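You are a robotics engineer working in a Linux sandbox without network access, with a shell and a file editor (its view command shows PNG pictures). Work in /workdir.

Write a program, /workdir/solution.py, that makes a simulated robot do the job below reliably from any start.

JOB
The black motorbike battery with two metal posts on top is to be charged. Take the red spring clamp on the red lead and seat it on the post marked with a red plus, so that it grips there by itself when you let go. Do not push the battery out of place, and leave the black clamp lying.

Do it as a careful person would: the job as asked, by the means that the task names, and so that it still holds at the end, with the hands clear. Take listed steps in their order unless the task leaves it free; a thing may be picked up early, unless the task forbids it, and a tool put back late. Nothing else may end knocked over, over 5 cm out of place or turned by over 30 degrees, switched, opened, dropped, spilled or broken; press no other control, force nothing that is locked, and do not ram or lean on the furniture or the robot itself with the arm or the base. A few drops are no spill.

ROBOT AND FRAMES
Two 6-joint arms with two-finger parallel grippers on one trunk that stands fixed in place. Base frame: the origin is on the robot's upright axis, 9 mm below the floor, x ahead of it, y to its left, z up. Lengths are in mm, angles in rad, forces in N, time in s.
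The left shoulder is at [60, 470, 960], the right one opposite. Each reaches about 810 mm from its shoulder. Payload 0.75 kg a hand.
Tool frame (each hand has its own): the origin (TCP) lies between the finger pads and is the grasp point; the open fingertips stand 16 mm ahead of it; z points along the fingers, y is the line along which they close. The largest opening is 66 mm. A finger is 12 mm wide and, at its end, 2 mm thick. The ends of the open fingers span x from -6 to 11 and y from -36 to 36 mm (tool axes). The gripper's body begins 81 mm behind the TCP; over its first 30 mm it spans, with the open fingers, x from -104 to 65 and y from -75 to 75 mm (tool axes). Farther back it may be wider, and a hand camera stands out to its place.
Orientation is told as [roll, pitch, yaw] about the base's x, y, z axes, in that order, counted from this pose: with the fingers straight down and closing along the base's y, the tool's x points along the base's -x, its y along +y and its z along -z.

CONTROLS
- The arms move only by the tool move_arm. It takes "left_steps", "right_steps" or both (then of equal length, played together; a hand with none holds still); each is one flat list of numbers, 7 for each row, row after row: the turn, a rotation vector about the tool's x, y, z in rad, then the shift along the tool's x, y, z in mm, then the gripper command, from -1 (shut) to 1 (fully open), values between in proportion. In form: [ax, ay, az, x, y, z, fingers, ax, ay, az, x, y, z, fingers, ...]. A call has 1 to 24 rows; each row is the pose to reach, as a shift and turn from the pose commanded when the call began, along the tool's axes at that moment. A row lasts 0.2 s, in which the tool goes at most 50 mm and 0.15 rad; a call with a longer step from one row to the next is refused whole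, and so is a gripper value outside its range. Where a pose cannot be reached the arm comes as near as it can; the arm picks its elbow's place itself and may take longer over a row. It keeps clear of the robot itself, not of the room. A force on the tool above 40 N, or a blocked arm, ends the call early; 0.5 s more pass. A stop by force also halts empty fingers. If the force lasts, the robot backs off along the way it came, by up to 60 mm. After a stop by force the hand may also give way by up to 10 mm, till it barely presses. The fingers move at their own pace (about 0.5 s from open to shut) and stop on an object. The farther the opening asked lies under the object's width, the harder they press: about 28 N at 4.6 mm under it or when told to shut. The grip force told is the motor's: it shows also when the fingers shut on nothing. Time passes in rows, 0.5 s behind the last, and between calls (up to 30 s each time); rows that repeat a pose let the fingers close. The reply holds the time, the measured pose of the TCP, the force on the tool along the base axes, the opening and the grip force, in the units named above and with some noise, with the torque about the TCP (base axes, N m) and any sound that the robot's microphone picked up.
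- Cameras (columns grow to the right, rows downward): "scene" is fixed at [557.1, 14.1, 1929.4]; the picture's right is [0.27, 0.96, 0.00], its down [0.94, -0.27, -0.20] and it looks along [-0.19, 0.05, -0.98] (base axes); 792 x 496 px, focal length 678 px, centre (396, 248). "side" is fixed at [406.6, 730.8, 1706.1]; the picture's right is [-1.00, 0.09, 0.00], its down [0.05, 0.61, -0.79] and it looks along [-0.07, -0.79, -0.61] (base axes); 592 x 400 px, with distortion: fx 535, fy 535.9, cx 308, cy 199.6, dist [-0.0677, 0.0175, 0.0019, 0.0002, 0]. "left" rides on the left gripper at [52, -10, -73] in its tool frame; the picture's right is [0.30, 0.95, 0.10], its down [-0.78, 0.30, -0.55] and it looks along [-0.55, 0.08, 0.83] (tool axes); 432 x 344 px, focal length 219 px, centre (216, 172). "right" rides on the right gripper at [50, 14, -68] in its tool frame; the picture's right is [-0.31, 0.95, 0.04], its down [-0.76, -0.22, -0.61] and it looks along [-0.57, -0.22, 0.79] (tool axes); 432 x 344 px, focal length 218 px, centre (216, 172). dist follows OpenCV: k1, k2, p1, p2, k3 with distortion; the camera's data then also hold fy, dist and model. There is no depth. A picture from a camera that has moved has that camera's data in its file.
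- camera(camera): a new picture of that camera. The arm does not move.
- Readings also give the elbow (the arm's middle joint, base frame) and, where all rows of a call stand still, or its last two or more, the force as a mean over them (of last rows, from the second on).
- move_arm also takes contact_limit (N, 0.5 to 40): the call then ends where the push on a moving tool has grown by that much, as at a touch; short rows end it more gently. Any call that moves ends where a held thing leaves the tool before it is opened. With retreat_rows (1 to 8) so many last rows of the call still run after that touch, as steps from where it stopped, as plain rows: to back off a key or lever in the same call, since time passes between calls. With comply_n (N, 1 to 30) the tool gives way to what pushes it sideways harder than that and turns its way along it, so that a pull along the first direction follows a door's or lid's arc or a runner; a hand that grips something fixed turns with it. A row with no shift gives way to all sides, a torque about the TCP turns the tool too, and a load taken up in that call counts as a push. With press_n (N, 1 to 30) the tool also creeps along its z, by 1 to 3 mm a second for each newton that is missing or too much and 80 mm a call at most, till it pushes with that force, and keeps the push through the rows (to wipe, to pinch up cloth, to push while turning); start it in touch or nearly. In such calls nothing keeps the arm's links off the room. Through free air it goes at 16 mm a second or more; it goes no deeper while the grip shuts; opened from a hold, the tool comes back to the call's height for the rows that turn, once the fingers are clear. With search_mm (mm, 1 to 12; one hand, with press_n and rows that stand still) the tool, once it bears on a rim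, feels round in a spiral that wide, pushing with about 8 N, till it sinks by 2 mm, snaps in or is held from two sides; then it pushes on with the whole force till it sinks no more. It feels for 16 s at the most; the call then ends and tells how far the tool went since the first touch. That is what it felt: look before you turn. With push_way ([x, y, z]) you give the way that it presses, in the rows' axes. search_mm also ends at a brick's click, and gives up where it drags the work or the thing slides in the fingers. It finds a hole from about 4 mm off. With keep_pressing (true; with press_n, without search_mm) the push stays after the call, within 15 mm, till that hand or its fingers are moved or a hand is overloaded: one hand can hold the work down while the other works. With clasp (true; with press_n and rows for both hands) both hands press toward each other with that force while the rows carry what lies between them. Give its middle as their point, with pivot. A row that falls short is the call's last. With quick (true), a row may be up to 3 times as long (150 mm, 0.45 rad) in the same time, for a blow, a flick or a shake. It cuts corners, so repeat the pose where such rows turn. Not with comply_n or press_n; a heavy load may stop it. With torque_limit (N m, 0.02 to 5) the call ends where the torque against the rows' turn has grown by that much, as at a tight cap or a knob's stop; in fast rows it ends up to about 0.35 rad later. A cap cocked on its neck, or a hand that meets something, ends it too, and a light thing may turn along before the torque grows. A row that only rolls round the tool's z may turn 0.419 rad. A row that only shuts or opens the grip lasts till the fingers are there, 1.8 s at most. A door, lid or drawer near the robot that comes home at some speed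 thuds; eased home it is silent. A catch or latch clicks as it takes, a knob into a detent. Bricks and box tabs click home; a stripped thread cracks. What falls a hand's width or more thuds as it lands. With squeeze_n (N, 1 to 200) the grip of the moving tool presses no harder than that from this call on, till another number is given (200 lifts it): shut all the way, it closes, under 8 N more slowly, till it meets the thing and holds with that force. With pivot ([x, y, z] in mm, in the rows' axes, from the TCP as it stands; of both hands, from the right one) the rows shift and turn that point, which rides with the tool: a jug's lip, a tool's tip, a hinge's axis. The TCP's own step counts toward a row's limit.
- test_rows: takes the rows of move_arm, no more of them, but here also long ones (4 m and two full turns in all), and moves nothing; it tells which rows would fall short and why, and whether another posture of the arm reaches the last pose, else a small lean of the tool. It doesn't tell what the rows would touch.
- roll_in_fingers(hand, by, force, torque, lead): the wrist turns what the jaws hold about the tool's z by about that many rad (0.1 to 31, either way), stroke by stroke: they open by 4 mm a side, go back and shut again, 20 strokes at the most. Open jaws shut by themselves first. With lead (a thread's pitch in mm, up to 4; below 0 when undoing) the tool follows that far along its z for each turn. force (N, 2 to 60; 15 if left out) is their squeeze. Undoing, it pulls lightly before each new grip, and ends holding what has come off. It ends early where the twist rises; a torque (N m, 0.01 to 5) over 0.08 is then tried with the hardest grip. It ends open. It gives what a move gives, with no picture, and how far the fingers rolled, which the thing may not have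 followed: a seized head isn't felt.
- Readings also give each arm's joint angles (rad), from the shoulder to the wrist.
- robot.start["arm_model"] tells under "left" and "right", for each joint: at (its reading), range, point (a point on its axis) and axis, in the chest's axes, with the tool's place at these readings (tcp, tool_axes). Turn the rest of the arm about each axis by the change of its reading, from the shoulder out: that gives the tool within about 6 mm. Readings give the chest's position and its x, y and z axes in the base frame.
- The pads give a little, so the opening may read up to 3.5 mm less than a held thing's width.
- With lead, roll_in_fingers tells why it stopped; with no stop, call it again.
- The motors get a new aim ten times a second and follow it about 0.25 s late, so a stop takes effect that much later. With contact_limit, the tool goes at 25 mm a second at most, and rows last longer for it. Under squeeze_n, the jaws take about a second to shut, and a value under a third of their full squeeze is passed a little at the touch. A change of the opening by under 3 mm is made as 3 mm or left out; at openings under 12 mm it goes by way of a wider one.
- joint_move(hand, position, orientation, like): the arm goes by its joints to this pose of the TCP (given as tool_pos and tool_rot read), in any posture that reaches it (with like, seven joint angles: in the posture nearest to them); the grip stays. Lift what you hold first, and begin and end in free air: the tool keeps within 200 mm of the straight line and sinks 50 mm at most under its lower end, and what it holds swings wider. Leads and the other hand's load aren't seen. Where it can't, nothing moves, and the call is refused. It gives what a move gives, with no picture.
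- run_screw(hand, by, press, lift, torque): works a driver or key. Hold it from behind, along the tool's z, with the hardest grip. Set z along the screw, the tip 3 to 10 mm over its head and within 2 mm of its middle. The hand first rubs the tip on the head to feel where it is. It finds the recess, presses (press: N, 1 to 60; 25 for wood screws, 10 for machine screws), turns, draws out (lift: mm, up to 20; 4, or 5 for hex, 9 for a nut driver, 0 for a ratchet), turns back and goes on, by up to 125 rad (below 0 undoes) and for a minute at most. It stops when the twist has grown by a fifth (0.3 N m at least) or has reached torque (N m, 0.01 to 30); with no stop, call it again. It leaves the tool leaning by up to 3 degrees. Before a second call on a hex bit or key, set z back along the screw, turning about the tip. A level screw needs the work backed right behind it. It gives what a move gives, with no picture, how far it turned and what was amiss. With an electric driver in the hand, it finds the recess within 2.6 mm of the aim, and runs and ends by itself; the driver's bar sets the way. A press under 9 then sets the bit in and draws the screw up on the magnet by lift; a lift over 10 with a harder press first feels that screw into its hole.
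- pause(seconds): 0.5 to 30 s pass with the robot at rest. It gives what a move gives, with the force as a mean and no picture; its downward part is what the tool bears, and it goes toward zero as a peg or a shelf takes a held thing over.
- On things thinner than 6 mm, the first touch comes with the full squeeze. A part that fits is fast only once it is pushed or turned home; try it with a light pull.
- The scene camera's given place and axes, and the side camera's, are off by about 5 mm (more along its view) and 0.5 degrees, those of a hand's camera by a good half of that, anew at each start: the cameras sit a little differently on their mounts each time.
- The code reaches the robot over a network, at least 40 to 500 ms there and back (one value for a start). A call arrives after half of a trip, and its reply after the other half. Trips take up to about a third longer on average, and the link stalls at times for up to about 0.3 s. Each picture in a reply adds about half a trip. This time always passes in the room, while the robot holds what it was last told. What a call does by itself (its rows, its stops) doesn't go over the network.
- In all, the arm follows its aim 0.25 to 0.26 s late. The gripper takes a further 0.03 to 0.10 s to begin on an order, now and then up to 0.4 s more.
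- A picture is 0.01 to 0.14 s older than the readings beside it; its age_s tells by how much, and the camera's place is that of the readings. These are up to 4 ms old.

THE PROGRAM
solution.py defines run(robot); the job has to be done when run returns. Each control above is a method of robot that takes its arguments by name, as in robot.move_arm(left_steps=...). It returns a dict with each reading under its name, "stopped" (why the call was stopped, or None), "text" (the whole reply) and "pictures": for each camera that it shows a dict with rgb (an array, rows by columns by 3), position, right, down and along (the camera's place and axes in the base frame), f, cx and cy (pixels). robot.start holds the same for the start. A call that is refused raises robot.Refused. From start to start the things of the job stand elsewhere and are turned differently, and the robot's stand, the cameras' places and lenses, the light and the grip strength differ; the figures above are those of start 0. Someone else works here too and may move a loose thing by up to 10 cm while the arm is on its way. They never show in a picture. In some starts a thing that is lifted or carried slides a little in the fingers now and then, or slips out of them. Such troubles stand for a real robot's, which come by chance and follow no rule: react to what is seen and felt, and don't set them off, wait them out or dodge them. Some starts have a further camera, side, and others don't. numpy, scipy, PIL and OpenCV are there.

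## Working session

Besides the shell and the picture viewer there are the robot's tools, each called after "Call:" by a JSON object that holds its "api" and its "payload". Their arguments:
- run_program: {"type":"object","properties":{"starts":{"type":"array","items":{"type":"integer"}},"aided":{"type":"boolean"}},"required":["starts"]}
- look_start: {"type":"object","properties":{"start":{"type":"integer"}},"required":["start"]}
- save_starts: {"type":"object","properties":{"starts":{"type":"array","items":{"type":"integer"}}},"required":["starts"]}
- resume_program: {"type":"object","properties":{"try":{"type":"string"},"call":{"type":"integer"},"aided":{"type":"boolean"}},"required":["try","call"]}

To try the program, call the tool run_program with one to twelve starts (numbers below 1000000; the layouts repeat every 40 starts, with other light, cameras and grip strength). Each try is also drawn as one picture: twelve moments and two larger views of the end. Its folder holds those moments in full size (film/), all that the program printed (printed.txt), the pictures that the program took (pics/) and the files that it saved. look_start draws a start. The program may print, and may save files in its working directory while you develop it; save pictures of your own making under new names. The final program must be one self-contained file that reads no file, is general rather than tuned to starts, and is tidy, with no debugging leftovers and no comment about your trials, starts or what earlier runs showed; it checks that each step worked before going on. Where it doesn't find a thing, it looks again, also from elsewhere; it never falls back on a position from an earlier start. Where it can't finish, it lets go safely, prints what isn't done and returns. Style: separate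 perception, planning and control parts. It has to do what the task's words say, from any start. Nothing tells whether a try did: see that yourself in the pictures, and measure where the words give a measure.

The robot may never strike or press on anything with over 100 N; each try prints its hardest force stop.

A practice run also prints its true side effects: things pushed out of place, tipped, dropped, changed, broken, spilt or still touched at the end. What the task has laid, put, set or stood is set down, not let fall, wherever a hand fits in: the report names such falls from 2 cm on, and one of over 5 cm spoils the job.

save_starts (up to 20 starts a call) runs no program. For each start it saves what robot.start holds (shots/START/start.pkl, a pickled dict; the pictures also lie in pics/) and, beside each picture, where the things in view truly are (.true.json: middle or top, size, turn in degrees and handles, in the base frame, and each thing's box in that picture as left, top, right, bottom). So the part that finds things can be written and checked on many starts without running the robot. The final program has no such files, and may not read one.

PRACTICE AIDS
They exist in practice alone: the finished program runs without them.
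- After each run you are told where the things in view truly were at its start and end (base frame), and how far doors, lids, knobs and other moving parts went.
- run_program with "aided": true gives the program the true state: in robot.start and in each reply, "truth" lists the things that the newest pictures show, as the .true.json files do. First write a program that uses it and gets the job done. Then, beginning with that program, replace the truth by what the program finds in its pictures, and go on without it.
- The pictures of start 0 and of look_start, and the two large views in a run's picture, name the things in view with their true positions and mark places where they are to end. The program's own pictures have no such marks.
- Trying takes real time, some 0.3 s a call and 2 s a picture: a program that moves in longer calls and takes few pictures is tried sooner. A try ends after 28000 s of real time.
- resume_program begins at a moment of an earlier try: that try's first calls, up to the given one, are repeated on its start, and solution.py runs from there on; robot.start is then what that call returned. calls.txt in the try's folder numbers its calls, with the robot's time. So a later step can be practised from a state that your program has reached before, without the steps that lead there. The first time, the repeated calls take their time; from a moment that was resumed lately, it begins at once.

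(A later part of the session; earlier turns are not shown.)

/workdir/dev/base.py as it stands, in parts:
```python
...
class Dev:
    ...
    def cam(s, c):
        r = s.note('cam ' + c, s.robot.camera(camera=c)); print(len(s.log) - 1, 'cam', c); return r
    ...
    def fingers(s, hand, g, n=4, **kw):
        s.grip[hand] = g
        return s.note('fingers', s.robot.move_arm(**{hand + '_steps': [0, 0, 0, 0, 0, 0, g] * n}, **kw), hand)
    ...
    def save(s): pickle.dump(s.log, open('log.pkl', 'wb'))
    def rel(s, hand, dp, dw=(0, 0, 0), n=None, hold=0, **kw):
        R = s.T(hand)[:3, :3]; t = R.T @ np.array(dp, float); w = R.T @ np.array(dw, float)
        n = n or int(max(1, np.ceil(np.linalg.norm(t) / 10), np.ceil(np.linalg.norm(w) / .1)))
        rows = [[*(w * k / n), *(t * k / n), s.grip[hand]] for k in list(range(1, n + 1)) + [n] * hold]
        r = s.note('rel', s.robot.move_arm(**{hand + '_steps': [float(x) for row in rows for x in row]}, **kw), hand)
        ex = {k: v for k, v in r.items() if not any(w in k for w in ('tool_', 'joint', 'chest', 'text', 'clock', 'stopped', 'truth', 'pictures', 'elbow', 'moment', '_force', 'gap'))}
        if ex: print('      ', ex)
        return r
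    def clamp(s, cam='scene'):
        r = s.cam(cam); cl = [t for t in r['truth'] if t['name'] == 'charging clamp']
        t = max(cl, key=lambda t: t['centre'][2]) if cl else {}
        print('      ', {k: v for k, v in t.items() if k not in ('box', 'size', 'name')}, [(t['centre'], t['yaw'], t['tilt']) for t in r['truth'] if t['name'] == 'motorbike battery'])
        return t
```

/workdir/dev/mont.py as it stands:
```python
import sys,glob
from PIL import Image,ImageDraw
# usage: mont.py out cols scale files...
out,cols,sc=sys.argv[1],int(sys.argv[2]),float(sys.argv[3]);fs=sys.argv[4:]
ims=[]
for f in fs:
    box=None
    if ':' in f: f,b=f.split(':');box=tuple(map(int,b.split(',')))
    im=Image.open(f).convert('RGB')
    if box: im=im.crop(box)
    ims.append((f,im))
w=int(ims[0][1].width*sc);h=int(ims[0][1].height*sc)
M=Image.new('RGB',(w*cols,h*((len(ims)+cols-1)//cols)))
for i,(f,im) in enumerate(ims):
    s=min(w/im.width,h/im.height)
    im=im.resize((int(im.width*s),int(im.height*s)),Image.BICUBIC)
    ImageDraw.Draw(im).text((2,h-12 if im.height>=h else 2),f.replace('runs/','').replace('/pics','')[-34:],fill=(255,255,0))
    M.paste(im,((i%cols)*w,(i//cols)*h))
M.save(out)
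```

Call:
{"api": "resume_program", "payload": {"try": "003_start2", "call": 24, "aided": true}}

```text
start 2: the program ran to its end; ended at 40 s after 21 calls; force stops 0; side effects: none; picture: runs/004_start2/film.png
truly, at the start (base frame, mm): charging clamp middle [419.0, 142.0, 894.0], turned -90.0 degrees; motorbike battery middle [487.0, 5.0, 954.0], turned -174.0 degrees; charging clamp middle [420.0, 262.0, 894.0], turned -90.0 degrees; clean spark plug middle [466.0, -519.0, 895.0], turned 45.0 degrees; battery pack middle [442.0, -259.0, 912.0], turned -86.0 degrees; sooty spark plug middle [545.0, -560.0, 895.0], turned 20.0 degrees; black charging lead middle [577.0, 340.0, 890.0]; battery pack middle [571.0, -272.0, 912.0], turned -89.0 degrees; red charging lead middle [623.0, 91.0, 890.0]; spark plug tester switch middle [689.0, -545.0, 943.0], turned to 0.0 degrees (shut 0.0, open 90.0)
truly, at the end (base frame, mm): charging clamp middle [429.0, -4.0, 1065.0], turned -139.0 degrees; motorbike battery middle [487.0, 5.0, 954.0], turned -174.0 degrees; red charging lead middle [574.0, 40.0, 975.0]; battery pack middle [442.0, -259.0, 912.0], turned -86.0 degrees; charger mode dial middle [694.0, 102.0, 971.0], turned to 0.0 degrees (shut 0.0, open 90.0); charging clamp middle [420.0, 262.0, 894.0], turned -90.0 degrees; battery pack middle [571.0, -272.0, 912.0], turned -89.0 degrees; tool pack charger switch middle [692.0, -175.0, 943.0], turned to 0.0 degrees (shut 0.0, open 90.0); battery charger switch middle [695.0, 175.0, 943.0], turned to 0.0 degrees (shut 0.0, open 90.0); electrics bench first drawer middle [587.0, 91.0, 767.0], slid to 0.0 (shut 0.0, open 440.0); black charging lead middle [577.0, 340.0, 890.0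]; electrics bench second drawer middle [585.0, 91.0, 661.0], slid to 0.0 (shut 0.0, open 440.0)
truly, parts that move: spark plug tester switch turns from 0 (shut) to 90 (open) degrees: 0 at the start, 0 to 0 on the way, 0 at the end; charger mode dial turns from 0 (shut) to 90 (open) degrees: 0 at the start, 0 to 0 on the way, 0 at the end; tool pack charger switch turns from 0 (shut) to 90 (open) degrees: 0 at the start, 0 to 0 on the way, 0 at the end; battery charger switch turns from 0 (shut) to 90 (open) degrees: 0 at the start, 0 to 0 on the way, 0 at the end; electrics bench first drawer slides from 0 (shut) to 440 (open) mm: 0 at the start, 0 to 0 on the way, 0 at the end; electrics bench second drawer slides from 0 (shut) to 440 (open) mm: 0 at the start, 0 to 0 on the way, 0 at the end
42.0, 'tilt': 4, 'foot_top_z': [1026.0, 1114.0]} [([487.0, 5.0, 954.0], -174.0, 0)]
7 rel 29.0 [431.6, 17.9, 1066.7] [-2.381, -1.553, 1.578] F [0.5, 0.1, 7.5] gap 36.2 26.0 None [] None
       {'left_mean force': [0.7, -0.58, 7.37], 'right_mean force': [-12.74, -15.5, -9.05]}
8 cam right
       {'centre': [431.0, -4.0, 1066.0], 'yaw': -142.0, 'tilt': 4, 'foot_top_z': [1022.0, 1110.0]} [([487.0, 5.0, 954.0], -174.0, 0)]
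9 rel 30.7 [431.5, 18.0, 1066.3] [-2.81, -1.543, 2.007] F [1.2, 0.1, 9.1] gap 36.0 25.8 None [] None
       {'left_mean force': [0.84, -0.9, 9.9], 'right_mean force': [-12.58, -15.49, -9.22]}
10 cam right
       {'centre': [431.0, -4.0, 1066.0], 'yaw': -142.0, 'tilt': 3, 'foot_top_z': [1022.0, 1110.0]} [([487.0, 5.0, 954.0], -174.0, 0)]
11 rel 32.4 [431.1, 18.4, 1065.9] [-2.965, -1.529, 2.163] F [3.0, -3.8, 11.5] gap 36.0 25.7 None [] None
       {'left_mean force': [3.24, -3.75, 12.05], 'right_mean force': [-12.39, -15.41, -9.27]}
12 cam right
       {'centre': [430.0, -4.0, 1066.0], 'yaw': -142.0, 'tilt': 2, 'foot_top_z': [1022.0, 1109.0]} [([487.0, 5.0, 954.0], -174.0, 0)]
13 rel 34.1 [431.3, 18.4, 1065.5] [-3.037, -1.517, 2.234] F [1.8, -2.3, 14.5] gap 36.0 25.8 None [] None
       {'left_mean force': [1.89, -2.17, 14.79], 'right_mean force': [-12.55, -15.7, -9.73]}
14 cam right
       {'centre': [430.0, -4.0, 1066.0], 'yaw': -142.0, 'tilt': 2, 'foot_top_z': [1022.0, 1109.0]} [([487.0, 5.0, 954.0], -174.0, 0)]
15 rel 35.8 [431.1, 18.8, 1065.1] [-3.065, -1.506, 2.262] F [0.6, -1.6, 16.2] gap 36.0 26.0 None [] None
       {'left_mean force': [1.37, -2.14, 16.71], 'right_mean force': [-12.25, -15.47, -9.0]}
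16 cam right
       {'centre': [430.0, -4.0, 1066.0], 'yaw': -142.0, 'tilt': 1, 'foot_top_z': [1022.0, 1109.0]} [([487.0, 5.0, 954.0], -174.0, 0)]
17 rel 37.5 [431.0, 19.2, 1064.8] [-3.059, -1.494, 2.261] F [1.5, -1.6, 19.2] gap 36.0 25.9 None [] None
       {'left_mean force': [1.7, -1.32, 18.88], 'right_mean force': [-12.65, -15.27, -9.38]}
18 cam right
       {'centre': [429.0, -3.0, 1066.0], 'yaw': -142.0, 'tilt': 0, 'foot_top_z': [1022.0, 1109.0]} [([487.0, 5.0, 954.0], -174.0, 0)]
19 rel 39.3 [430.5, 18.6, 1060.1] [-2.937, -1.489, 2.136] F [1.7, -0.6, 20.8] gap 34.2 25.9 None [] None
       {'left_mean force': [1.4, -2.06, 19.91], 'right_mean force': [-12.28, -15.65, -9.24]}
20 cam right
       {'centre': [429.0, -4.0, 1065.0], 'yaw': -139.0, 'tilt': 1, 'foot_top_z': [1022.0, 1109.0]} [([487.0, 5.0, 954.0], -174.0, 0)]
21 cam left
```

```bash
cd /workdir; p=runs/004_start2/pics; ls $p/*.png; python3 dev/mont.py /tmp/a.png 2 1.6 $(ls $p/*.png | sed -n '1p;4p;10p;11p')
```

```text
runs/004_start2/pics/032_right.png
runs/004_start2/pics/035_right.png
runs/004_start2/pics/037_right.png
runs/004_start2/pics/039_right.png
runs/004_start2/pics/042_right.png
runs/004_start2/pics/044_right.png
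runs/004_start2/pics/046_right.png
runs/004_start2/pics/049_right.png
runs/004_start2/pics/051_right.png
runs/004_start2/pics/053_right.png
runs/004_start2/pics/054_left.png
```

View /tmp/a.png

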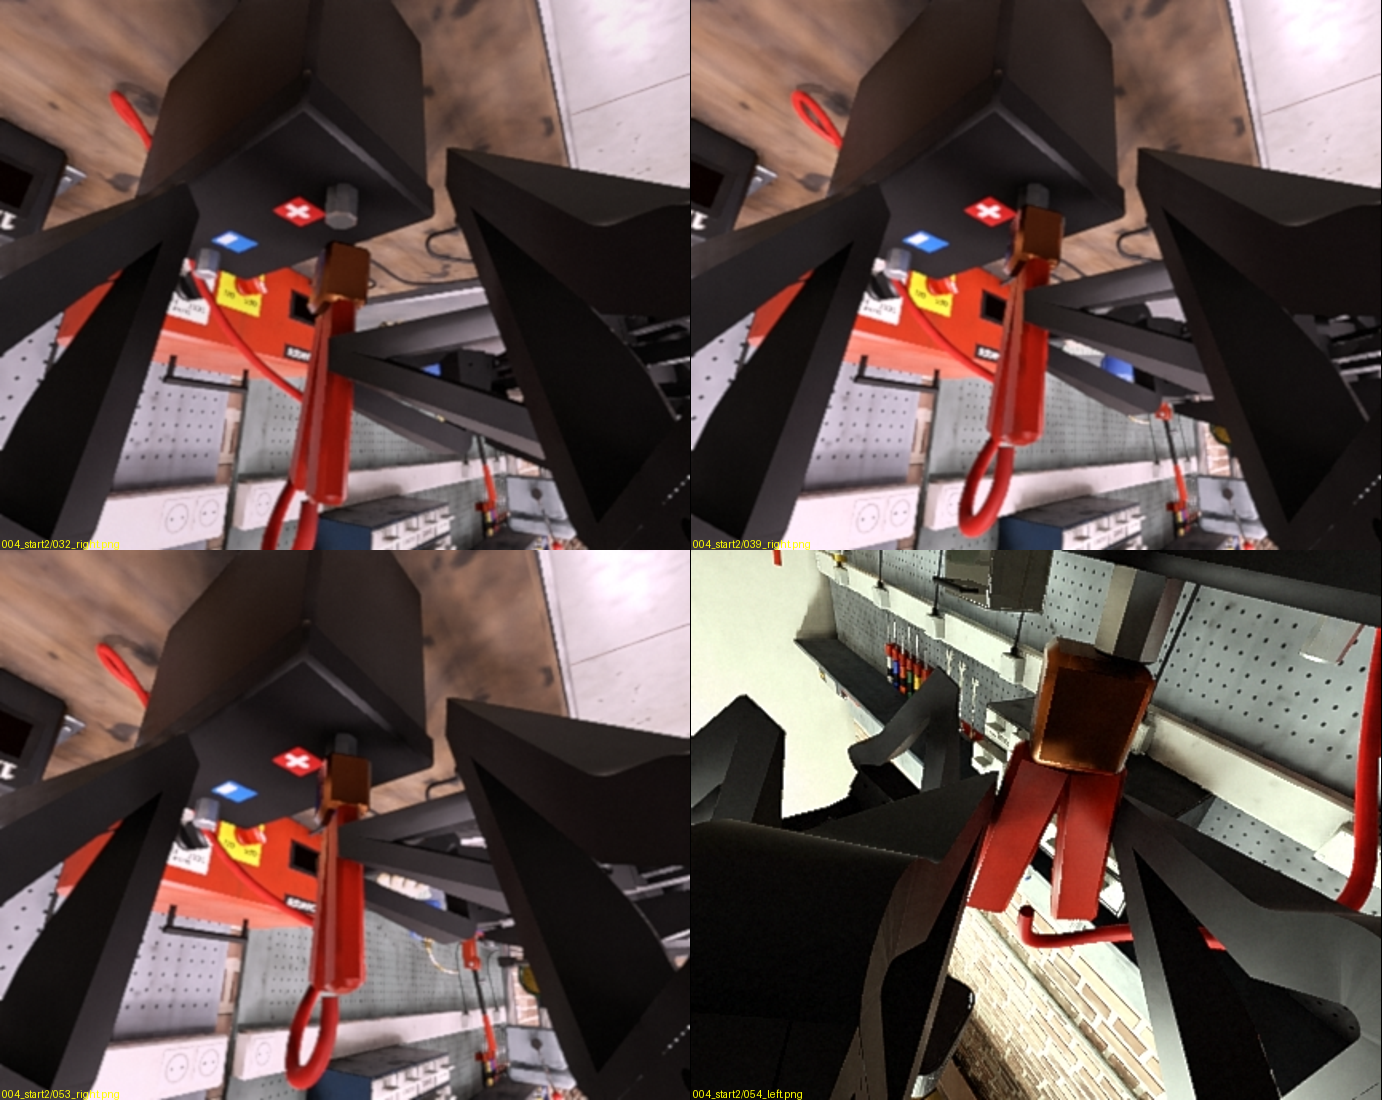

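```bash
cd /workdir/dev; head -20 ../runs/004_start2/printed.txt; sed -i "s/'_force', 'gap'/'force', 'gap'/" base.py; cat > e3.py <<'E'
def run(robot):
    d = Dev(robot)
    try:
        h = 'left'
        d.rel(h, [10, 10, -20]); d.clamp('right')
        d.rel(h, [-3, -3, -25]); d.clamp('right'); d.cam('left')
        for i in range(8):
            d.rel(h, [0, 0, -6], n=3, hold=2); d.clamp('left')
        d.cam('right')
    finally:
        d.save()
E
cat base.py e3.py > ../solution.py
```

```text
1 rel 23.8 [431.7, 17.5, 1082.3] [-2.161, -1.557, 1.356] F [2.2, -1.7, 6.0] gap 36.2 25.7 None [] None
2 cam right
       {'centre': [432.0, -4.0, 1082.0], 'yaw': -141.0, 'tilt': 4, 'foot_top_z': [1038.0, 1126.0]} [([487.0, 5.0, 954.0], -174.0, 0)]
3 rel 25.5 [431.5, 17.9, 1076.0] [-2.133, -1.557, 1.33] F [3.3, -2.4, 6.8] gap 36.2 26.2 None [] None
       {'left_mean force': [2.37, -1.95, 6.86], 'right_mean force': [-12.35, -15.71, -9.27]}
4 cam right
       {'centre': [431.0, -4.0, 1075.0], 'yaw': -142.0, 'tilt': 4, 'foot_top_z': [1031.0, 1119.0]} [([487.0, 5.0, 954.0], -174.0, 0)]
5 rel 27.2 [431.3, 18.3, 1070.4] [-2.141, -1.555, 1.339] F [1.6, -1.9, 7.1] gap 36.2 25.4 None [] None
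       {'left_mean force': [1.94, -1.7, 6.69], 'right_mean force': [-12.58, -15.41, -9.29]}
6 cam right
       {'centre': [431.0, -4.0, 1070.0], 'yaw': -142.0, 'tilt': 4, 'foot_top_z': [1026.0, 1114.0]} [([487.0, 5.0, 954.0], -174.0, 0)]
7 rel 29.0 [431.6, 17.9, 1066.7] [-2.381, -1.553, 1.578] F [0.5, 0.1, 7.5] gap 36.2 26.0 None [] None
       {'left_mean force': [0.7, -0.58, 7.37], 'right_mean force': [-12.74, -15.5, -9.05]}
8 cam right
       {'centre': [431.0, -4.0, 1066.0], 'yaw': -142.0, 'tilt': 4, 'foot_top_z': [1022.0, 1110.0]} [([487.0, 5.0, 954.0], -174.0, 0)]
9 rel 30.7 [431.5, 18.0, 1066.3] [-2.81, -1.543, 2.007] F [1.2, 0.1, 9.1] gap 36.0 25.8 None [] None
       {'left_mean force': [0.84, -0.9, 9.9], 'right_mean force': [-12.58, -15.49, -9.22]}
10 cam right
       {'centre': [431.0, -4.0, 1066.0], 'yaw': -142.0, 'tilt': 3, 'foot_top_z': [1022.0, 1110.0]} [([487.0, 5.0, 954.0], -174.0, 0)]
11 rel 32.4 [431.1, 18.4, 1065.9] [-2.965, -1.529, 2.163] F [3.0, -3.8, 11.5] gap 36.0 25.7 None [] None
```

Call:
{"api": "resume_program", "payload": {"try": "003_start2", "call": 24, "aided": true}}

```text
start 2: the program ran to its end; ended at 39 s after 22 calls; force stops 0; side effects: none; picture: runs/005_start2/film.png
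truly, at the start (base frame, mm): charging clamp middle [419.0, 142.0, 894.0], turned -90.0 degrees; motorbike battery middle [487.0, 5.0, 954.0], turned -174.0 degrees; charging clamp middle [420.0, 262.0, 894.0], turned -90.0 degrees; clean spark plug middle [466.0, -519.0, 895.0], turned 45.0 degrees; battery pack middle [442.0, -259.0, 912.0], turned -86.0 degrees; sooty spark plug middle [545.0, -560.0, 895.0], turned 20.0 degrees; black charging lead middle [577.0, 340.0, 890.0]; battery pack middle [571.0, -272.0, 912.0], turned -89.0 degrees; red charging lead middle [623.0, 91.0, 890.0]; spark plug tester switch middle [689.0, -545.0, 943.0], turned to 0.0 degrees (shut 0.0, open 90.0)
truly, at the end (base frame, mm): charging clamp middle [436.0, 3.0, 1065.0], turned -142.0 degrees; motorbike battery middle [487.0, 5.0, 954.0], turned -174.0 degrees; red charging lead middle [575.0, 44.0, 975.0]; battery pack middle [442.0, -259.0, 912.0], turned -86.0 degrees; charger mode dial middle [694.0, 102.0, 971.0], turned to 0.0 degrees (shut 0.0, open 90.0); charging clamp middle [420.0, 262.0, 894.0], turned -90.0 degrees; battery pack middle [571.0, -272.0, 912.0], turned -89.0 degrees; battery charger switch middle [695.0, 175.0, 943.0], turned to 0.0 degrees (shut 0.0, open 90.0); tool pack charger switch middle [692.0, -175.0, 943.0], turned to 0.0 degrees (shut 0.0, open 90.0); electrics bench first drawer middle [587.0, 91.0, 767.0], slid to 0.0 (shut 0.0, open 440.0); black charging lead middle [577.0, 340.0, 890.0]; electrics bench second drawer middle [585.0, 91.0, 661.0], slid to 0.0 (shut 0.0, open 440.0)
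truly, parts that move: spark plug tester switch turns from 0 (shut) to 90 (open) degrees: 0 at the start, 0 to 0 on the way, 0 at the end; charger mode dial turns from 0 (shut) to 90 (open) degrees: 0 at the start, 0 to 0 on the way, 0 at the end; tool pack charger switch turns from 0 (shut) to 90 (open) degrees: 0 at the start, 0 to 0 on the way, 0 at the end; battery charger switch turns from 0 (shut) to 90 (open) degrees: 0 at the start, 0 to 0 on the way, 0 at the end; electrics bench first drawer slides from 0 (shut) to 440 (open) mm: 0 at the start, 0 to 0 on the way, 0 at the end; electrics bench second drawer slides from 0 (shut) to 440 (open) mm: 0 at the start, 0 to 0 on the way, 0 at the end
[438.4, 25.1, 1107.1] [-2.094, -1.557, 1.285] F [0.9, -2.4, 6.1] gap 36.2 25.7 None [] None
2 cam right
       {'centre': [439.0, 4.0, 1106.0], 'yaw': -142.0, 'tilt': 4, 'foot_top_z': [1062.0, 1150.0]} [([487.0, 5.0, 954.0], -174.0, 0)]
3 rel 24.7 [438.3, 25.1, 1082.0] [-2.138, -1.557, 1.335] F [3.1, -2.0, 6.8] gap 36.2 25.6 None [] None
4 cam right
       {'centre': [438.0, 3.0, 1081.0], 'yaw': -141.0, 'tilt': 4, 'foot_top_z': [1037.0, 1125.0]} [([487.0, 5.0, 954.0], -174.0, 0)]
5 cam left
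6 rel 26.6 [437.8, 24.8, 1076.5] [-2.143, -1.557, 1.341] F [1.6, -1.7, 7.2] gap 36.2 25.4 None [] None
7 cam left
       {'centre': [438.0, 3.0, 1076.0], 'yaw': -142.0, 'tilt': 4, 'foot_top_z': [1032.0, 1120.0]} [([487.0, 5.0, 954.0], -174.0, 0)]
8 rel 28.3 [438.2, 24.3, 1069.6] [-2.094, -1.557, 1.291] F [1.4, -1.0, 6.3] gap 36.2 25.8 None [] None
9 cam left
       {'centre': [438.0, 2.0, 1069.0], 'yaw': -142.0, 'tilt': 4, 'foot_top_z': [1025.0, 1113.0]} [([487.0, 5.0, 954.0], -174.0, 0)]
10 rel 30.0 [438.2, 24.4, 1066.9] [-2.419, -1.553, 1.616] F [2.6, -1.9, 8.1] gap 36.0 25.7 None [] None
11 cam left
       {'centre': [438.0, 2.0, 1066.0], 'yaw': -142.0, 'tilt': 4, 'foot_top_z': [1022.0, 1110.0]} [([487.0, 5.0, 954.0], -174.0, 0)]
12 rel 31.7 [438.0, 24.7, 1066.5] [-2.751, -1.541, 1.948] F [1.4, -1.7, 9.8] gap 36.0 25.9 None [] None
13 cam left
       {'centre': [437.0, 2.0, 1066.0], 'yaw': -142.0, 'tilt': 3, 'foot_top_z': [1022.0, 1110.0]} [([487.0, 5.0, 954.0], -174.0, 0)]
14 rel 33.4 [438.1, 24.9, 1066.0] [-2.869, -1.529, 2.068] F [0.7, -0.6, 11.4] gap 36.0 26.2 None [] None
15 cam left
       {'centre': [437.0, 2.0, 1066.0], 'yaw': -142.0, 'tilt': 2, 'foot_top_z': [1022.0, 1109.0]} [([487.0, 5.0, 954.0], -174.0, 0)]
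16 rel 35.1 [438.0, 25.2, 1065.7] [-2.927, -1.518, 2.126] F [0.6, -2.5, 14.3] gap 36.0 25.8 None [] None
17 cam left
       {'centre': [437.0, 3.0, 1066.0], 'yaw': -142.0, 'tilt': 2, 'foot_top_z': [1022.0, 1109.0]} [([487.0, 5.0, 954.0], -174.0, 0)]
18 rel 36.9 [438.0, 25.5, 1065.4] [-2.957, -1.505, 2.155] F [1.7, -2.1, 17.0] gap 36.0 25.4 None [] None
19 cam left
       {'centre': [436.0, 3.0, 1066.0], 'yaw': -142.0, 'tilt': 1, 'foot_top_z': [1022.0, 1109.0]} [([487.0, 5.0, 954.0], -174.0, 0)]
20 rel 38.6 [437.9, 25.9, 1065.1] [-2.99, -1.491, 2.189] F [1.9, -2.1, 19.6] gap 36.0 25.5 None [] None
21 cam left
       {'centre': [436.0, 3.0, 1065.0], 'yaw': -142.0, 'tilt': 1, 'foot_top_z': [1022.0, 1109.0]} [([487.0, 5.0, 954.0], -174.0, 0)]
22 cam right
```

```bash
cd /workdir; p=runs/005_start2/pics; ls $p/*.png | wc -l; python3 dev/mont.py /tmp/a.png 2 1.6 $(ls $p/*.png | sed -n '3p;5p;11p;12p')
```

```text
12
```

View /tmp/a.png

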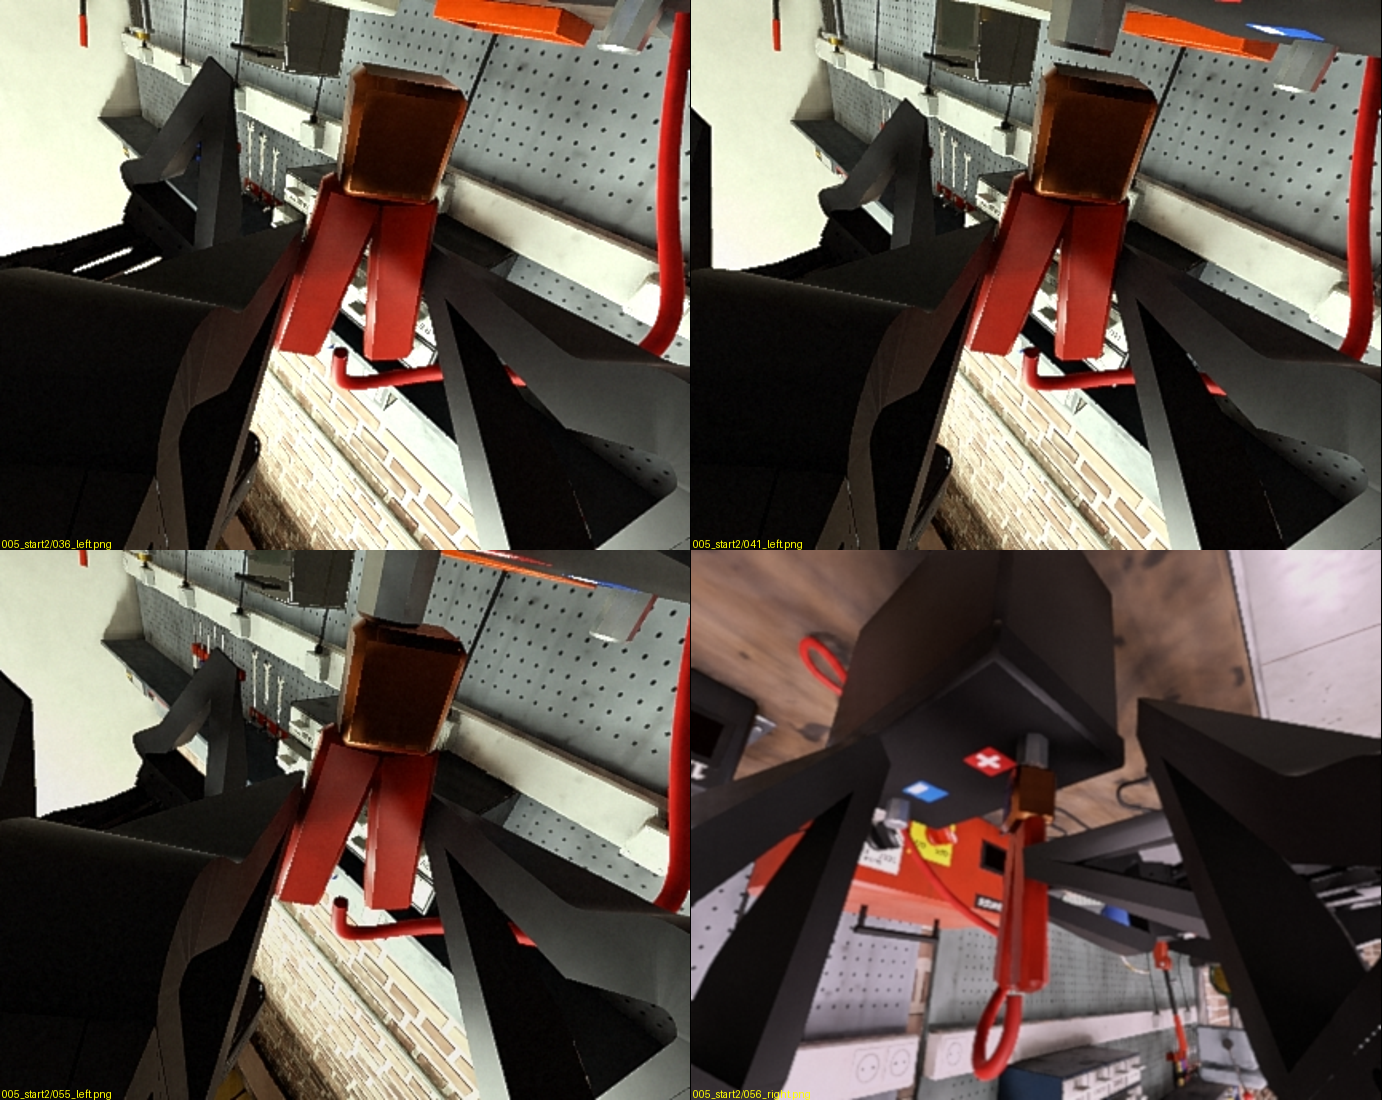

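```bash
cd /workdir/dev; python3 - <<'E'
import pickle
for f in ['004','005']:
  L=pickle.load(open(f'../runs/{f}_start2/log.pkl','rb'))
  print(set(l.split(':')[0] for t,r in L for l in r['text'].split('\n')))
E
cat > e3.py <<'E'
def run(robot):
    d = Dev(robot)
    try:
        h = 'left'
        d.rel(h, [7.5, 7.5, -20]); d.clamp('right')
        d.rel(h, [-3, -3, -25]); d.clamp('left')
        d.rel(h, [0, 0, -15], n=5, hold=2); d.clamp('left')
        for i in range(5):
            d.rel(h, [0, 0, -6], n=3, hold=2); d.clamp('left')
        d.cam('right')
        d.rel(h, [0, 0, 30], n=5, hold=2); d.clamp('left')
        d.fingers(h, 1); d.clamp('right')
        robot.pause(seconds=2); d.clamp('right')
    finally:
        d.save()
E
cat base.py e3.py > ../solution.py
```

```text
{'left_joint angles', "left joints allow a turn about the tool's z of", 'right_finger_gap', 'right_force', 'chest position', 'right_grip_force', 'left_grip_force', 'left_force', 'left_mean force', 'left_tool_pos', "right joints allow a turn about the tool's z of", 'right_tool_rot', 'left_tool_rot', 'right_mean force', 'right_tool_pos', 'right_elbow', 'right_moment', 'chest axes', 'left_moment', 'taken', 'clock', 'left_elbow', 'left_finger_gap', 'right_joint angles'}
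{'left_joint angles', "left joints allow a turn about the tool's z of", 'right_finger_gap', 'right_force', 'chest position', 'right_grip_force', 'left_grip_force', 'left_force', 'left_mean force', 'left_tool_pos', "right joints allow a turn about the tool's z of", 'right_tool_rot', 'left_tool_rot', 'right_mean force', 'right_tool_pos', 'right_elbow', 'right_moment', 'chest axes', 'left_moment', 'taken', 'clock', 'left_elbow', 'left_finger_gap', 'right_joint angles'}
```

Call:
{"api": "resume_program", "payload": {"try": "003_start2", "call": 24, "aided": true}}

```text
start 2: the program ran to its end; ended at 42 s after 23 calls; force stops 0; side effects: lead red is still touched; picture: runs/006_start2/film.png
truly, at the start (base frame, mm): charging clamp middle [419.0, 142.0, 894.0], turned -90.0 degrees; motorbike battery middle [487.0, 5.0, 954.0], turned -174.0 degrees; charging clamp middle [420.0, 262.0, 894.0], turned -90.0 degrees; clean spark plug middle [466.0, -519.0, 895.0], turned 45.0 degrees; battery pack middle [442.0, -259.0, 912.0], turned -86.0 degrees; sooty spark plug middle [545.0, -560.0, 895.0], turned 20.0 degrees; black charging lead middle [577.0, 340.0, 890.0]; battery pack middle [571.0, -272.0, 912.0], turned -89.0 degrees; red charging lead middle [623.0, 91.0, 890.0]; spark plug tester switch middle [689.0, -545.0, 943.0], turned to 0.0 degrees (shut 0.0, open 90.0)
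truly, at the end (base frame, mm): charging clamp middle [421.0, 41.0, 1047.0], turned 147.0 degrees; motorbike battery middle [487.0, 5.0, 954.0], turned -174.0 degrees; red charging lead middle [568.0, 67.0, 950.0]; battery pack middle [442.0, -259.0, 912.0], turned -86.0 degrees; charger mode dial middle [694.0, 102.0, 971.0], turned to 0.0 degrees (shut 0.0, open 90.0); charging clamp middle [420.0, 262.0, 894.0], turned -90.0 degrees; battery pack middle [571.0, -272.0, 912.0], turned -89.0 degrees; tool pack charger switch middle [692.0, -175.0, 943.0], turned to 0.0 degrees (shut 0.0, open 90.0); battery charger switch middle [695.0, 175.0, 943.0], turned to 0.0 degrees (shut 0.0, open 90.0); electrics bench first drawer middle [587.0, 91.0, 767.0], slid to 0.0 (shut 0.0, open 440.0); black charging lead middle [577.0, 340.0, 890.0]; electrics bench second drawer middle [585.0, 91.0, 661.0], slid to 0.0 (shut 0.0, open 440.0)
truly, parts that move: spark plug tester switch turns from 0 (shut) to 90 (open) degrees: 0 at the start, 0 to 0 on the way, 0 at the end; charger mode dial turns from 0 (shut) to 90 (open) degrees: 0 at the start, 0 to 0 on the way, 0 at the end; tool pack charger switch turns from 0 (shut) to 90 (open) degrees: 0 at the start, 0 to 0 on the way, 0 at the end; battery charger switch turns from 0 (shut) to 90 (open) degrees: 0 at the start, 0 to 0 on the way, 0 at the end; electrics bench first drawer slides from 0 (shut) to 440 (open) mm: 0 at the start, 0 to 0 on the way, 0 at the end; electrics bench second drawer slides from 0 (shut) to 440 (open) mm: 0 at the start, 0 to 0 on the way, 0 at the end
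0], 'yaw': -142.0, 'tilt': 4, 'foot_top_z': [1062.0, 1150.0]} [([487.0, 5.0, 954.0], -174.0, 0)]
3 rel 24.7 [435.4, 22.6, 1082.0] [-2.178, -1.557, 1.375] F [3.1, -2.0, 6.8] gap 35.8 25.6 None [] None
4 cam left
       {'centre': [435.0, 0.0, 1081.0], 'yaw': -140.0, 'tilt': 5, 'foot_top_z': [1037.0, 1126.0]} [([487.0, 5.0, 954.0], -174.0, 0)]
5 rel 26.8 [435.2, 22.0, 1067.8] [-2.262, -1.555, 1.458] F [1.9, -2.8, 7.4] gap 35.8 25.4 None [] None
6 cam left
       {'centre': [435.0, -1.0, 1068.0], 'yaw': -141.0, 'tilt': 3, 'foot_top_z': [1023.0, 1112.0]} [([487.0, 5.0, 954.0], -174.0, 0)]
7 rel 28.6 [435.3, 22.0, 1067.3] [-2.735, -1.547, 1.932] F [0.5, -0.7, 9.2] gap 35.8 25.8 None [] None
8 cam left
       {'centre': [435.0, -1.0, 1067.0], 'yaw': -141.0, 'tilt': 3, 'foot_top_z': [1023.0, 1111.0]} [([487.0, 5.0, 954.0], -174.0, 0)]
9 rel 30.3 [435.4, 22.2, 1066.9] [-2.981, -1.534, 2.178] F [0.3, -0.5, 11.2] gap 35.8 26.0 None [] None
10 cam left
       {'centre': [435.0, -1.0, 1067.0], 'yaw': -141.0, 'tilt': 2, 'foot_top_z': [1023.0, 1111.0]} [([487.0, 5.0, 954.0], -174.0, 0)]
11 rel 32.0 [435.5, 22.4, 1066.5] [-3.028, -1.524, 2.225] F [0.4, -1.2, 13.1] gap 35.8 25.8 None [] None
12 cam left
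       {'centre': [434.0, -1.0, 1067.0], 'yaw': -141.0, 'tilt': 2, 'foot_top_z': [1023.0, 1111.0]} [([487.0, 5.0, 954.0], -174.0, 0)]
13 rel 33.7 [435.3, 22.8, 1066.1] [-3.034, -1.51, 2.232] F [1.9, -2.5, 15.7] gap 35.8 25.9 None [] None
14 cam left
       {'centre': [434.0, 0.0, 1067.0], 'yaw': -141.0, 'tilt': 2, 'foot_top_z': [1023.0, 1110.0]} [([487.0, 5.0, 954.0], -174.0, 0)]
15 rel 35.4 [435.2, 23.0, 1065.8] [-3.051, -1.498, 2.25] F [1.1, -2.3, 18.3] gap 35.8 25.7 None [] None
16 cam left
       {'centre': [434.0, 0.0, 1067.0], 'yaw': -141.0, 'tilt': 2, 'foot_top_z': [1023.0, 1110.0]} [([487.0, 5.0, 954.0], -174.0, 0)]
17 cam right
18 rel 37.7 [435.5, 21.3, 1066.3] [-2.817, -1.55, 2.012] F [-1.9, 4.6, 0.6] gap 35.6 26.3 None [] None
19 cam left
       {'centre': [435.0, -1.0, 1066.0], 'yaw': -141.0, 'tilt': 3, 'foot_top_z': [1022.0, 1110.0]} [([487.0, 5.0, 954.0], -174.0, 0)]
20 fingers 39.4 [436.1, 22.1, 1063.8] [-2.616, -1.562, 1.815] F [-1.8, 4.6, 2.5] gap 65.7 0.0 None [] None
21 cam right
       {'centre': [421.0, 41.0, 1047.0], 'yaw': 147.0, 'tilt': 47, 'foot_top_z': [999.0, 1094.0]} [([487.0, 5.0, 954.0], -174.0, 0)]
22 cam right
       {'centre': [421.0, 41.0, 1047.0], 'yaw': 147.0, 'tilt': 47, 'foot_top_z': [999.0, 1094.0]} [([487.0, 5.0, 954.0], -174.0, 0)]
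```

```bash
cd /workdir/dev; cat > e3.py <<'E'
def run(robot):
    d = Dev(robot)
    try:
        h = 'left'
        d.clamp('left')
        r = d.rel(h, [0, 0, 0], n=10, press_n=25, search_mm=5, push_way=[1, 0, 0]); print(r['text'][:60], r['text'][-400:]); d.clamp('left')
        d.cam('right')
        r = d.rel(h, [0, 0, 0], n=20, press_n=25, push_way=[1, 0, 0]); print(r['text'][-300:]); d.clamp('left')
        d.cam('right')
        d.fingers(h, 1); d.clamp('right')
        robot.pause(seconds=2); d.clamp('right')
    finally:
        d.save()
E
cat base.py e3.py > ../solution.py; sed -n 24,32p ../runs/006_start2/calls.txt
```

```text
24 22.2 s move_arm
25 23.4 s move_arm
26 23.5 s camera
27 24.7 s move_arm
28 24.8 s camera
29 26.8 s move_arm
30 26.9 s camera
31 28.6 s move_arm
32 28.6 s camera
```

Call:
{"api": "resume_program", "payload": {"try": "006_start2", "call": 29, "aided": true}}

```text
start 2: the program ran to its end; ended at 44 s after 11 calls; force stops 1, the hardest at 40 N; side effects: none; picture: runs/007_start2/film.png
truly, at the start (base frame, mm): charging clamp middle [419.0, 142.0, 894.0], turned -90.0 degrees; motorbike battery middle [487.0, 5.0, 954.0], turned -174.0 degrees; charging clamp middle [420.0, 262.0, 894.0], turned -90.0 degrees; clean spark plug middle [466.0, -519.0, 895.0], turned 45.0 degrees; battery pack middle [442.0, -259.0, 912.0], turned -86.0 degrees; sooty spark plug middle [545.0, -560.0, 895.0], turned 20.0 degrees; black charging lead middle [577.0, 340.0, 890.0]; battery pack middle [571.0, -272.0, 912.0], turned -89.0 degrees; red charging lead middle [623.0, 91.0, 890.0]; spark plug tester switch middle [689.0, -545.0, 943.0], turned to 0.0 degrees (shut 0.0, open 90.0)
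truly, at the end (base frame, mm): charging clamp middle [433.0, -1.0, 1066.0], turned -139.0 degrees; motorbike battery middle [487.0, 5.0, 954.0], turned -174.0 degrees; red charging lead middle [575.0, 42.0, 975.0]; battery pack middle [442.0, -259.0, 912.0], turned -86.0 degrees; charger mode dial middle [694.0, 102.0, 971.0], turned to 0.0 degrees (shut 0.0, open 90.0); charging clamp middle [420.0, 262.0, 894.0], turned -90.0 degrees; battery pack middle [571.0, -272.0, 912.0], turned -89.0 degrees; electrics bench first drawer middle [587.0, 91.0, 767.0], slid to 0.0 (shut 0.0, open 440.0); battery charger switch middle [695.0, 175.0, 943.0], turned to 0.0 degrees (shut 0.0, open 90.0); tool pack charger switch middle [692.0, -175.0, 943.0], turned to 0.0 degrees (shut 0.0, open 90.0); black charging lead middle [577.0, 340.0, 890.0]; electrics bench second drawer middle [585.0, 91.0, 661.0], slid to 0.0 (shut 0.0, open 440.0)
truly, parts that move: spark plug tester switch turns from 0 (shut) to 90 (open) degrees: 0 at the start, 0 to 0 on the way, 0 at the end; charger mode dial turns from 0 (shut) to 90 (open) degrees: 0 at the start, 0 to 0 on the way, 0 at the end; tool pack charger switch turns from 0 (shut) to 90 (open) degrees: 0 at the start, 0 to 0 on the way, 0 at the end; battery charger switch turns from 0 (shut) to 90 (open) degrees: 0 at the start, 0 to 0 on the way, 0 at the end; electrics bench first drawer slides from 0 (shut) to 440 (open) mm: 0 at the start, 0 to 0 on the way, 0 at the end; electrics bench second drawer slides from 0 (shut) to 440 (open) mm: 0 at the start, 0 to 0 on the way, 0 at the end
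1 cam left
       {'centre': [435.0, -2.0, 1068.0], 'yaw': -139.0, 'tilt': 4, 'foot_top_z': [1024.0, 1112.0]} [([487.0, 5.0, 954.0], -174.0, 0)]
2 rel 35.6 [435.4, 22.5, 1032.9] [-2.929, -1.469, 2.129] F [-0.5, 1.1, -0.8] gap 21.1 26.0 stopped in row 10 (left hand): it sank and bears again, or is held from two sides; the commanded pose is now the measured one [] None
       {'the left tool went since the first touch': [-0.8, 0.0, -32.5], 'heard': 'snap'}
clock: 35.6
left_tool_pos: [435.4, 22.5, 1032.9]
left_tool_r ow: [150.1, -366.0, 1233.1]
left joints allow a turn about the tool's z of: [6.109, 0.0]
the left tool went since the first touch: [-0.8, 0.0, -32.5]
chest position: [-0.1, 0.2, 960.1]
chest axes: [[1.0, 0.0, 0.0002], [0.0, 1.0, -0.0002], [-0.0002, 0.0002, 1.0]]
heard: snap
stopped in row 10 (left hand): it sank and bears again, or is held from two sides; the commanded pose is now the measured one
3 cam left
       {'centre': [433.0, 0.0, 1066.0], 'yaw': -140.0, 'tilt': 0, 'foot_top_z': [1022.0, 1109.0]} [([487.0, 5.0, 954.0], -174.0, 0)]
4 cam right
5 rel 38.7 [437.1, 20.5, 1031.5] [-3.014, -1.365, 2.225] F [-1.0, 0.7, -2.3] gap 21.1 26.1 stopped in row 12 (left hand): the force on the tool passed its limit at 40 N (the readings are from after the stop); the commanded pose is now the measured one [] None
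       {'stops so far': '1, the hardest at 40 N'}
tion: [-0.2, 0.2, 960.1]
chest axes: [[1.0, 0.0, 0.0003], [0.0, 1.0, -0.0003], [-0.0003, 0.0003, 1.0]]
stops so far: 1, the hardest at 40 N
stopped in row 12 (left hand): the force on the tool passed its limit at 40 N (the readings are from after the stop); the commanded pose is now the measured one
6 cam left
       {'centre': [433.0, -3.0, 1066.0], 'yaw': -140.0, 'tilt': 1, 'foot_top_z': [1023.0, 1109.0]} [([487.0, 5.0, 955.0], -174.0, 1)]
7 cam right
8 fingers 40.8 [437.2, 20.2, 1029.9] [-3.011, -1.373, 2.22] F [2.2, -2.5, -2.1] gap 65.9 0.1 None [] None
9 cam right
       {'centre': [433.0, -1.0, 1066.0], 'yaw': -139.0, 'tilt': 0, 'foot_top_z': [1022.0, 1109.0]} [([487.0, 5.0, 954.0], -174.0, 0)]
10 cam right
       {'centre': [433.0, -1.0, 1066.0], 'yaw': -139.0, 'tilt': 0, 'foot_top_z': [1022.0, 1109.0]} [([487.0, 5.0, 954.0], -174.0, 0)]
```

```bash
cd /workdir; p=runs/007_start2/pics; python3 dev/mont.py /tmp/a.png 3 1.2 $(ls $p/*.png | sed -n '2p;3p;7p'); cd dev; cat > e3.py <<'E'
def run(robot):
    d = Dev(robot)
    try:
        h = 'left'
        d.rel(h, [0, 0, -24], n=6, hold=2)
        for i in range(14):
            r = d.rel(h, [0, 0, -5], n=3, hold=3); print('      mean', r['left_mean force'])
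            if 'heard' in r: break
        d.clamp('left')
        for i in range(12):
            r = d.rel(h, [0, 0, 10], n=3, hold=3); print('      mean', r['left_mean force'])
            if 'heard' in r: break
        d.clamp('left')
    finally:
        d.save()
E
cat base.py e3.py > ../solution.py
```

```text
(no output)
```

View /tmp/a.png

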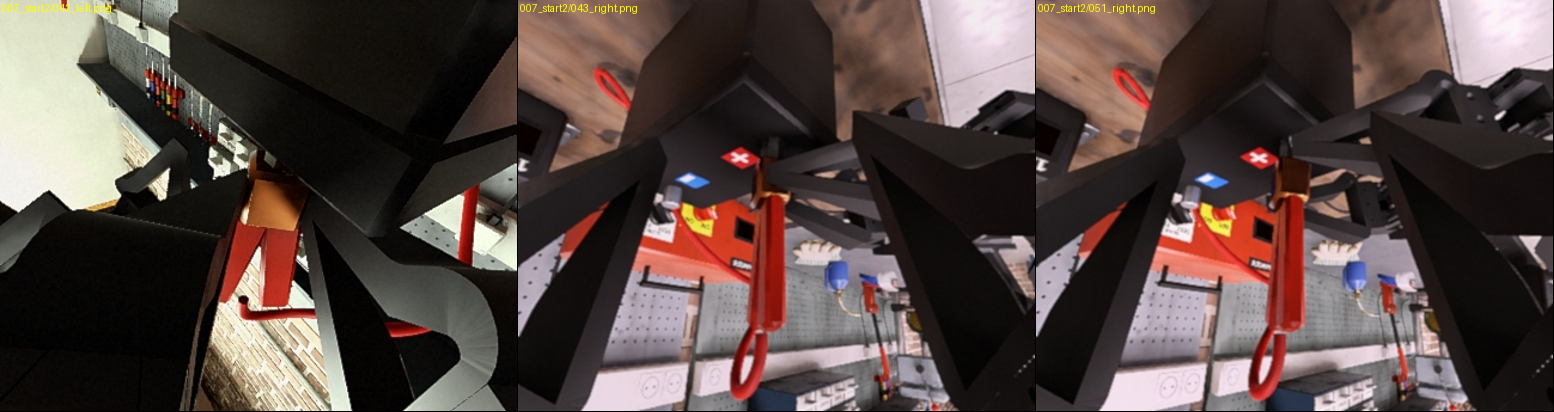

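Call:
{"api": "resume_program", "payload": {"try": "006_start2", "call": 29, "aided": true}}

```text
start 2: the program ran to its end; ended at 60 s after 20 calls; force stops 0; side effects: none; picture: runs/008_start2/film.png
truly, at the start (base frame, mm): charging clamp middle [419.0, 142.0, 894.0], turned -90.0 degrees; motorbike battery middle [487.0, 5.0, 954.0], turned -174.0 degrees; charging clamp middle [420.0, 262.0, 894.0], turned -90.0 degrees; clean spark plug middle [466.0, -519.0, 895.0], turned 45.0 degrees; battery pack middle [442.0, -259.0, 912.0], turned -86.0 degrees; sooty spark plug middle [545.0, -560.0, 895.0], turned 20.0 degrees; black charging lead middle [577.0, 340.0, 890.0]; battery pack middle [571.0, -272.0, 912.0], turned -89.0 degrees; red charging lead middle [623.0, 91.0, 890.0]; spark plug tester switch middle [689.0, -545.0, 943.0], turned to 0.0 degrees (shut 0.0, open 90.0)
truly, at the end (base frame, mm): charging clamp middle [434.0, -11.0, 1068.0], turned -141.0 degrees; motorbike battery middle [487.0, 1.0, 956.0], turned -173.0 degrees; red charging lead middle [574.0, 39.0, 976.0]; battery pack middle [442.0, -259.0, 912.0], turned -86.0 degrees; charger mode dial middle [694.0, 102.0, 971.0], turned to 0.0 degrees (shut 0.0, open 90.0); charging clamp middle [420.0, 262.0, 894.0], turned -90.0 degrees; battery pack middle [571.0, -272.0, 912.0], turned -89.0 degrees; tool pack charger switch middle [692.0, -175.0, 943.0], turned to 0.0 degrees (shut 0.0, open 90.0); battery charger switch middle [695.0, 175.0, 943.0], turned to 0.0 degrees (shut 0.0, open 90.0); electrics bench first drawer middle [587.0, 91.0, 767.0], slid to 0.0 (shut 0.0, open 440.0); black charging lead middle [577.0, 340.0, 890.0];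 electrics bench second drawer middle [585.0, 91.0, 661.0], slid to 0.0 (shut 0.0, open 440.0)
truly, parts that move: spark plug tester switch turns from 0 (shut) to 90 (open) degrees: 0 at the start, 0 to 0 on the way, 0 at the end; charger mode dial turns from 0 (shut) to 90 (open) degrees: 0 at the start, 0 to 0 on the way, 0 at the end; tool pack charger switch turns from 0 (shut) to 90 (open) degrees: 0 at the start, 0 to 0 on the way, 0 at the end; battery charger switch turns from 0 (shut) to 90 (open) degrees: 0 at the start, 0 to 0 on the way, 0 at the end; electrics bench first drawer slides from 0 (shut) to 440 (open) mm: 0 at the start, 0 to 0 on the way, 0 at the end; electrics bench second drawer slides from 0 (shut) to 440 (open) mm: 0 at the start, 0 to 0 on the way, 0 at the end
 22.8, 1065.9] [-3.037, -1.489, 2.234] F [2.5, -2.5, 20.9] gap 35.8 25.9 None [] None
      mean [1.52, -2.6, 20.3]
4 rel 34.4 [435.0, 23.3, 1065.6] [-3.005, -1.48, 2.204] F [2.1, -3.3, 23.0] gap 35.8 26.1 None [] None
      mean [2.32, -2.64, 22.53]
5 rel 36.2 [434.9, 23.9, 1065.1] [-2.991, -1.468, 2.19] F [2.9, -2.5, 24.0] gap 35.8 25.8 None [] None
      mean [2.12, -2.93, 24.59]
6 rel 38.0 [434.7, 22.7, 1048.2] [-2.923, -1.492, 2.121] F [2.8, -1.9, 18.5] gap 30.2 25.7 None [] None
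       {'heard': 'snap'}
      mean [2.82, -1.8, 19.16]
7 cam left
       {'centre': [433.0, 0.0, 1066.0], 'yaw': -141.0, 'tilt': 0, 'foot_top_z': [1022.0, 1109.0]} [([487.0, 6.0, 954.0], -174.0, 0)]
8 rel 39.9 [434.5, 22.9, 1048.3] [-2.918, -1.503, 2.114] F [-0.2, 2.0, 11.0] gap 30.2 25.1 None [] None
      mean [0.17, 1.81, 10.42]
9 rel 41.7 [434.3, 22.6, 1048.4] [-2.827, -1.524, 2.023] F [-4.6, 8.4, 5.5] gap 30.2 25.8 None [] None
      mean [-4.58, 7.96, 5.62]
10 rel 43.5 [434.1, 22.5, 1048.4] [-2.564, -1.543, 1.758] F [-7.1, 10.8, 0.5] gap 30.2 25.6 None [] None
      mean [-6.85, 9.71, 1.53]
11 rel 45.3 [433.8, 21.8, 1048.8] [-1.616, -1.557, 0.812] F [-7.9, 11.5, -2.5] gap 30.2 26.1 None [] None
      mean [-7.87, 11.26, -3.22]
12 rel 47.1 [433.4, 21.3, 1049.2] [-0.651, -1.546, -0.157] F [-6.6, 7.7, -8.1] gap 30.2 26.1 None [] None
      mean [-7.25, 8.64, -7.1]
13 rel 48.9 [433.1, 20.4, 1049.9] [-0.359, -1.527, -0.449] F [-5.6, 8.2, -11.2] gap 30.2 26.1 None [] None
      mean [-5.99, 7.7, -11.57]
14 rel 50.7 [432.8, 19.8, 1050.4] [-0.256, -1.511, -0.553] F [-5.2, 6.7, -15.2] gap 30.1 26.1 None [] None
      mean [-5.42, 5.59, -15.38]
15 rel 52.5 [432.3, 18.9, 1050.7] [-0.207, -1.49, -0.602] F [-3.6, 4.6, -19.9] gap 30.1 25.9 None [] None
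      mean [-4.45, 4.39, -19.25]
16 rel 54.3 [432.1, 17.5, 1051.5] [-0.154, -1.471, -0.66] F [-4.7, 2.9, -23.1] gap 30.1 25.8 None [] None
      mean [-3.91, 3.12, -23.31]
17 rel 56.1 [431.9, 15.9, 1051.8] [-0.112, -1.456, -0.703] F [-0.6, -3.1, -26.8] gap 30.1 25.9 None [] None
      mean [-0.95, -2.34, -27.48]
18 rel 57.9 [431.8, 14.0, 1052.5] [-0.066, -1.444, -0.749] F [3.1, -10.1, -30.8] gap 30.1 25.5 None [] None
      mean [3.61, -9.37, -30.55]
19 rel 59.7 [431.7, 11.5, 1053.1] [-0.019, -1.428, -0.799] F [6.6, -13.7, -35.2] gap 30.1 25.7 None [] None
      mean [6.44, -14.39, -34.58]
20 cam left
       {'centre': [434.0, -11.0, 1068.0], 'yaw': -141.0, 'tilt': 3, 'foot_top_z': [1024.0, 1112.0]} [([487.0, 1.0, 956.0], -173.0, 3)]
```

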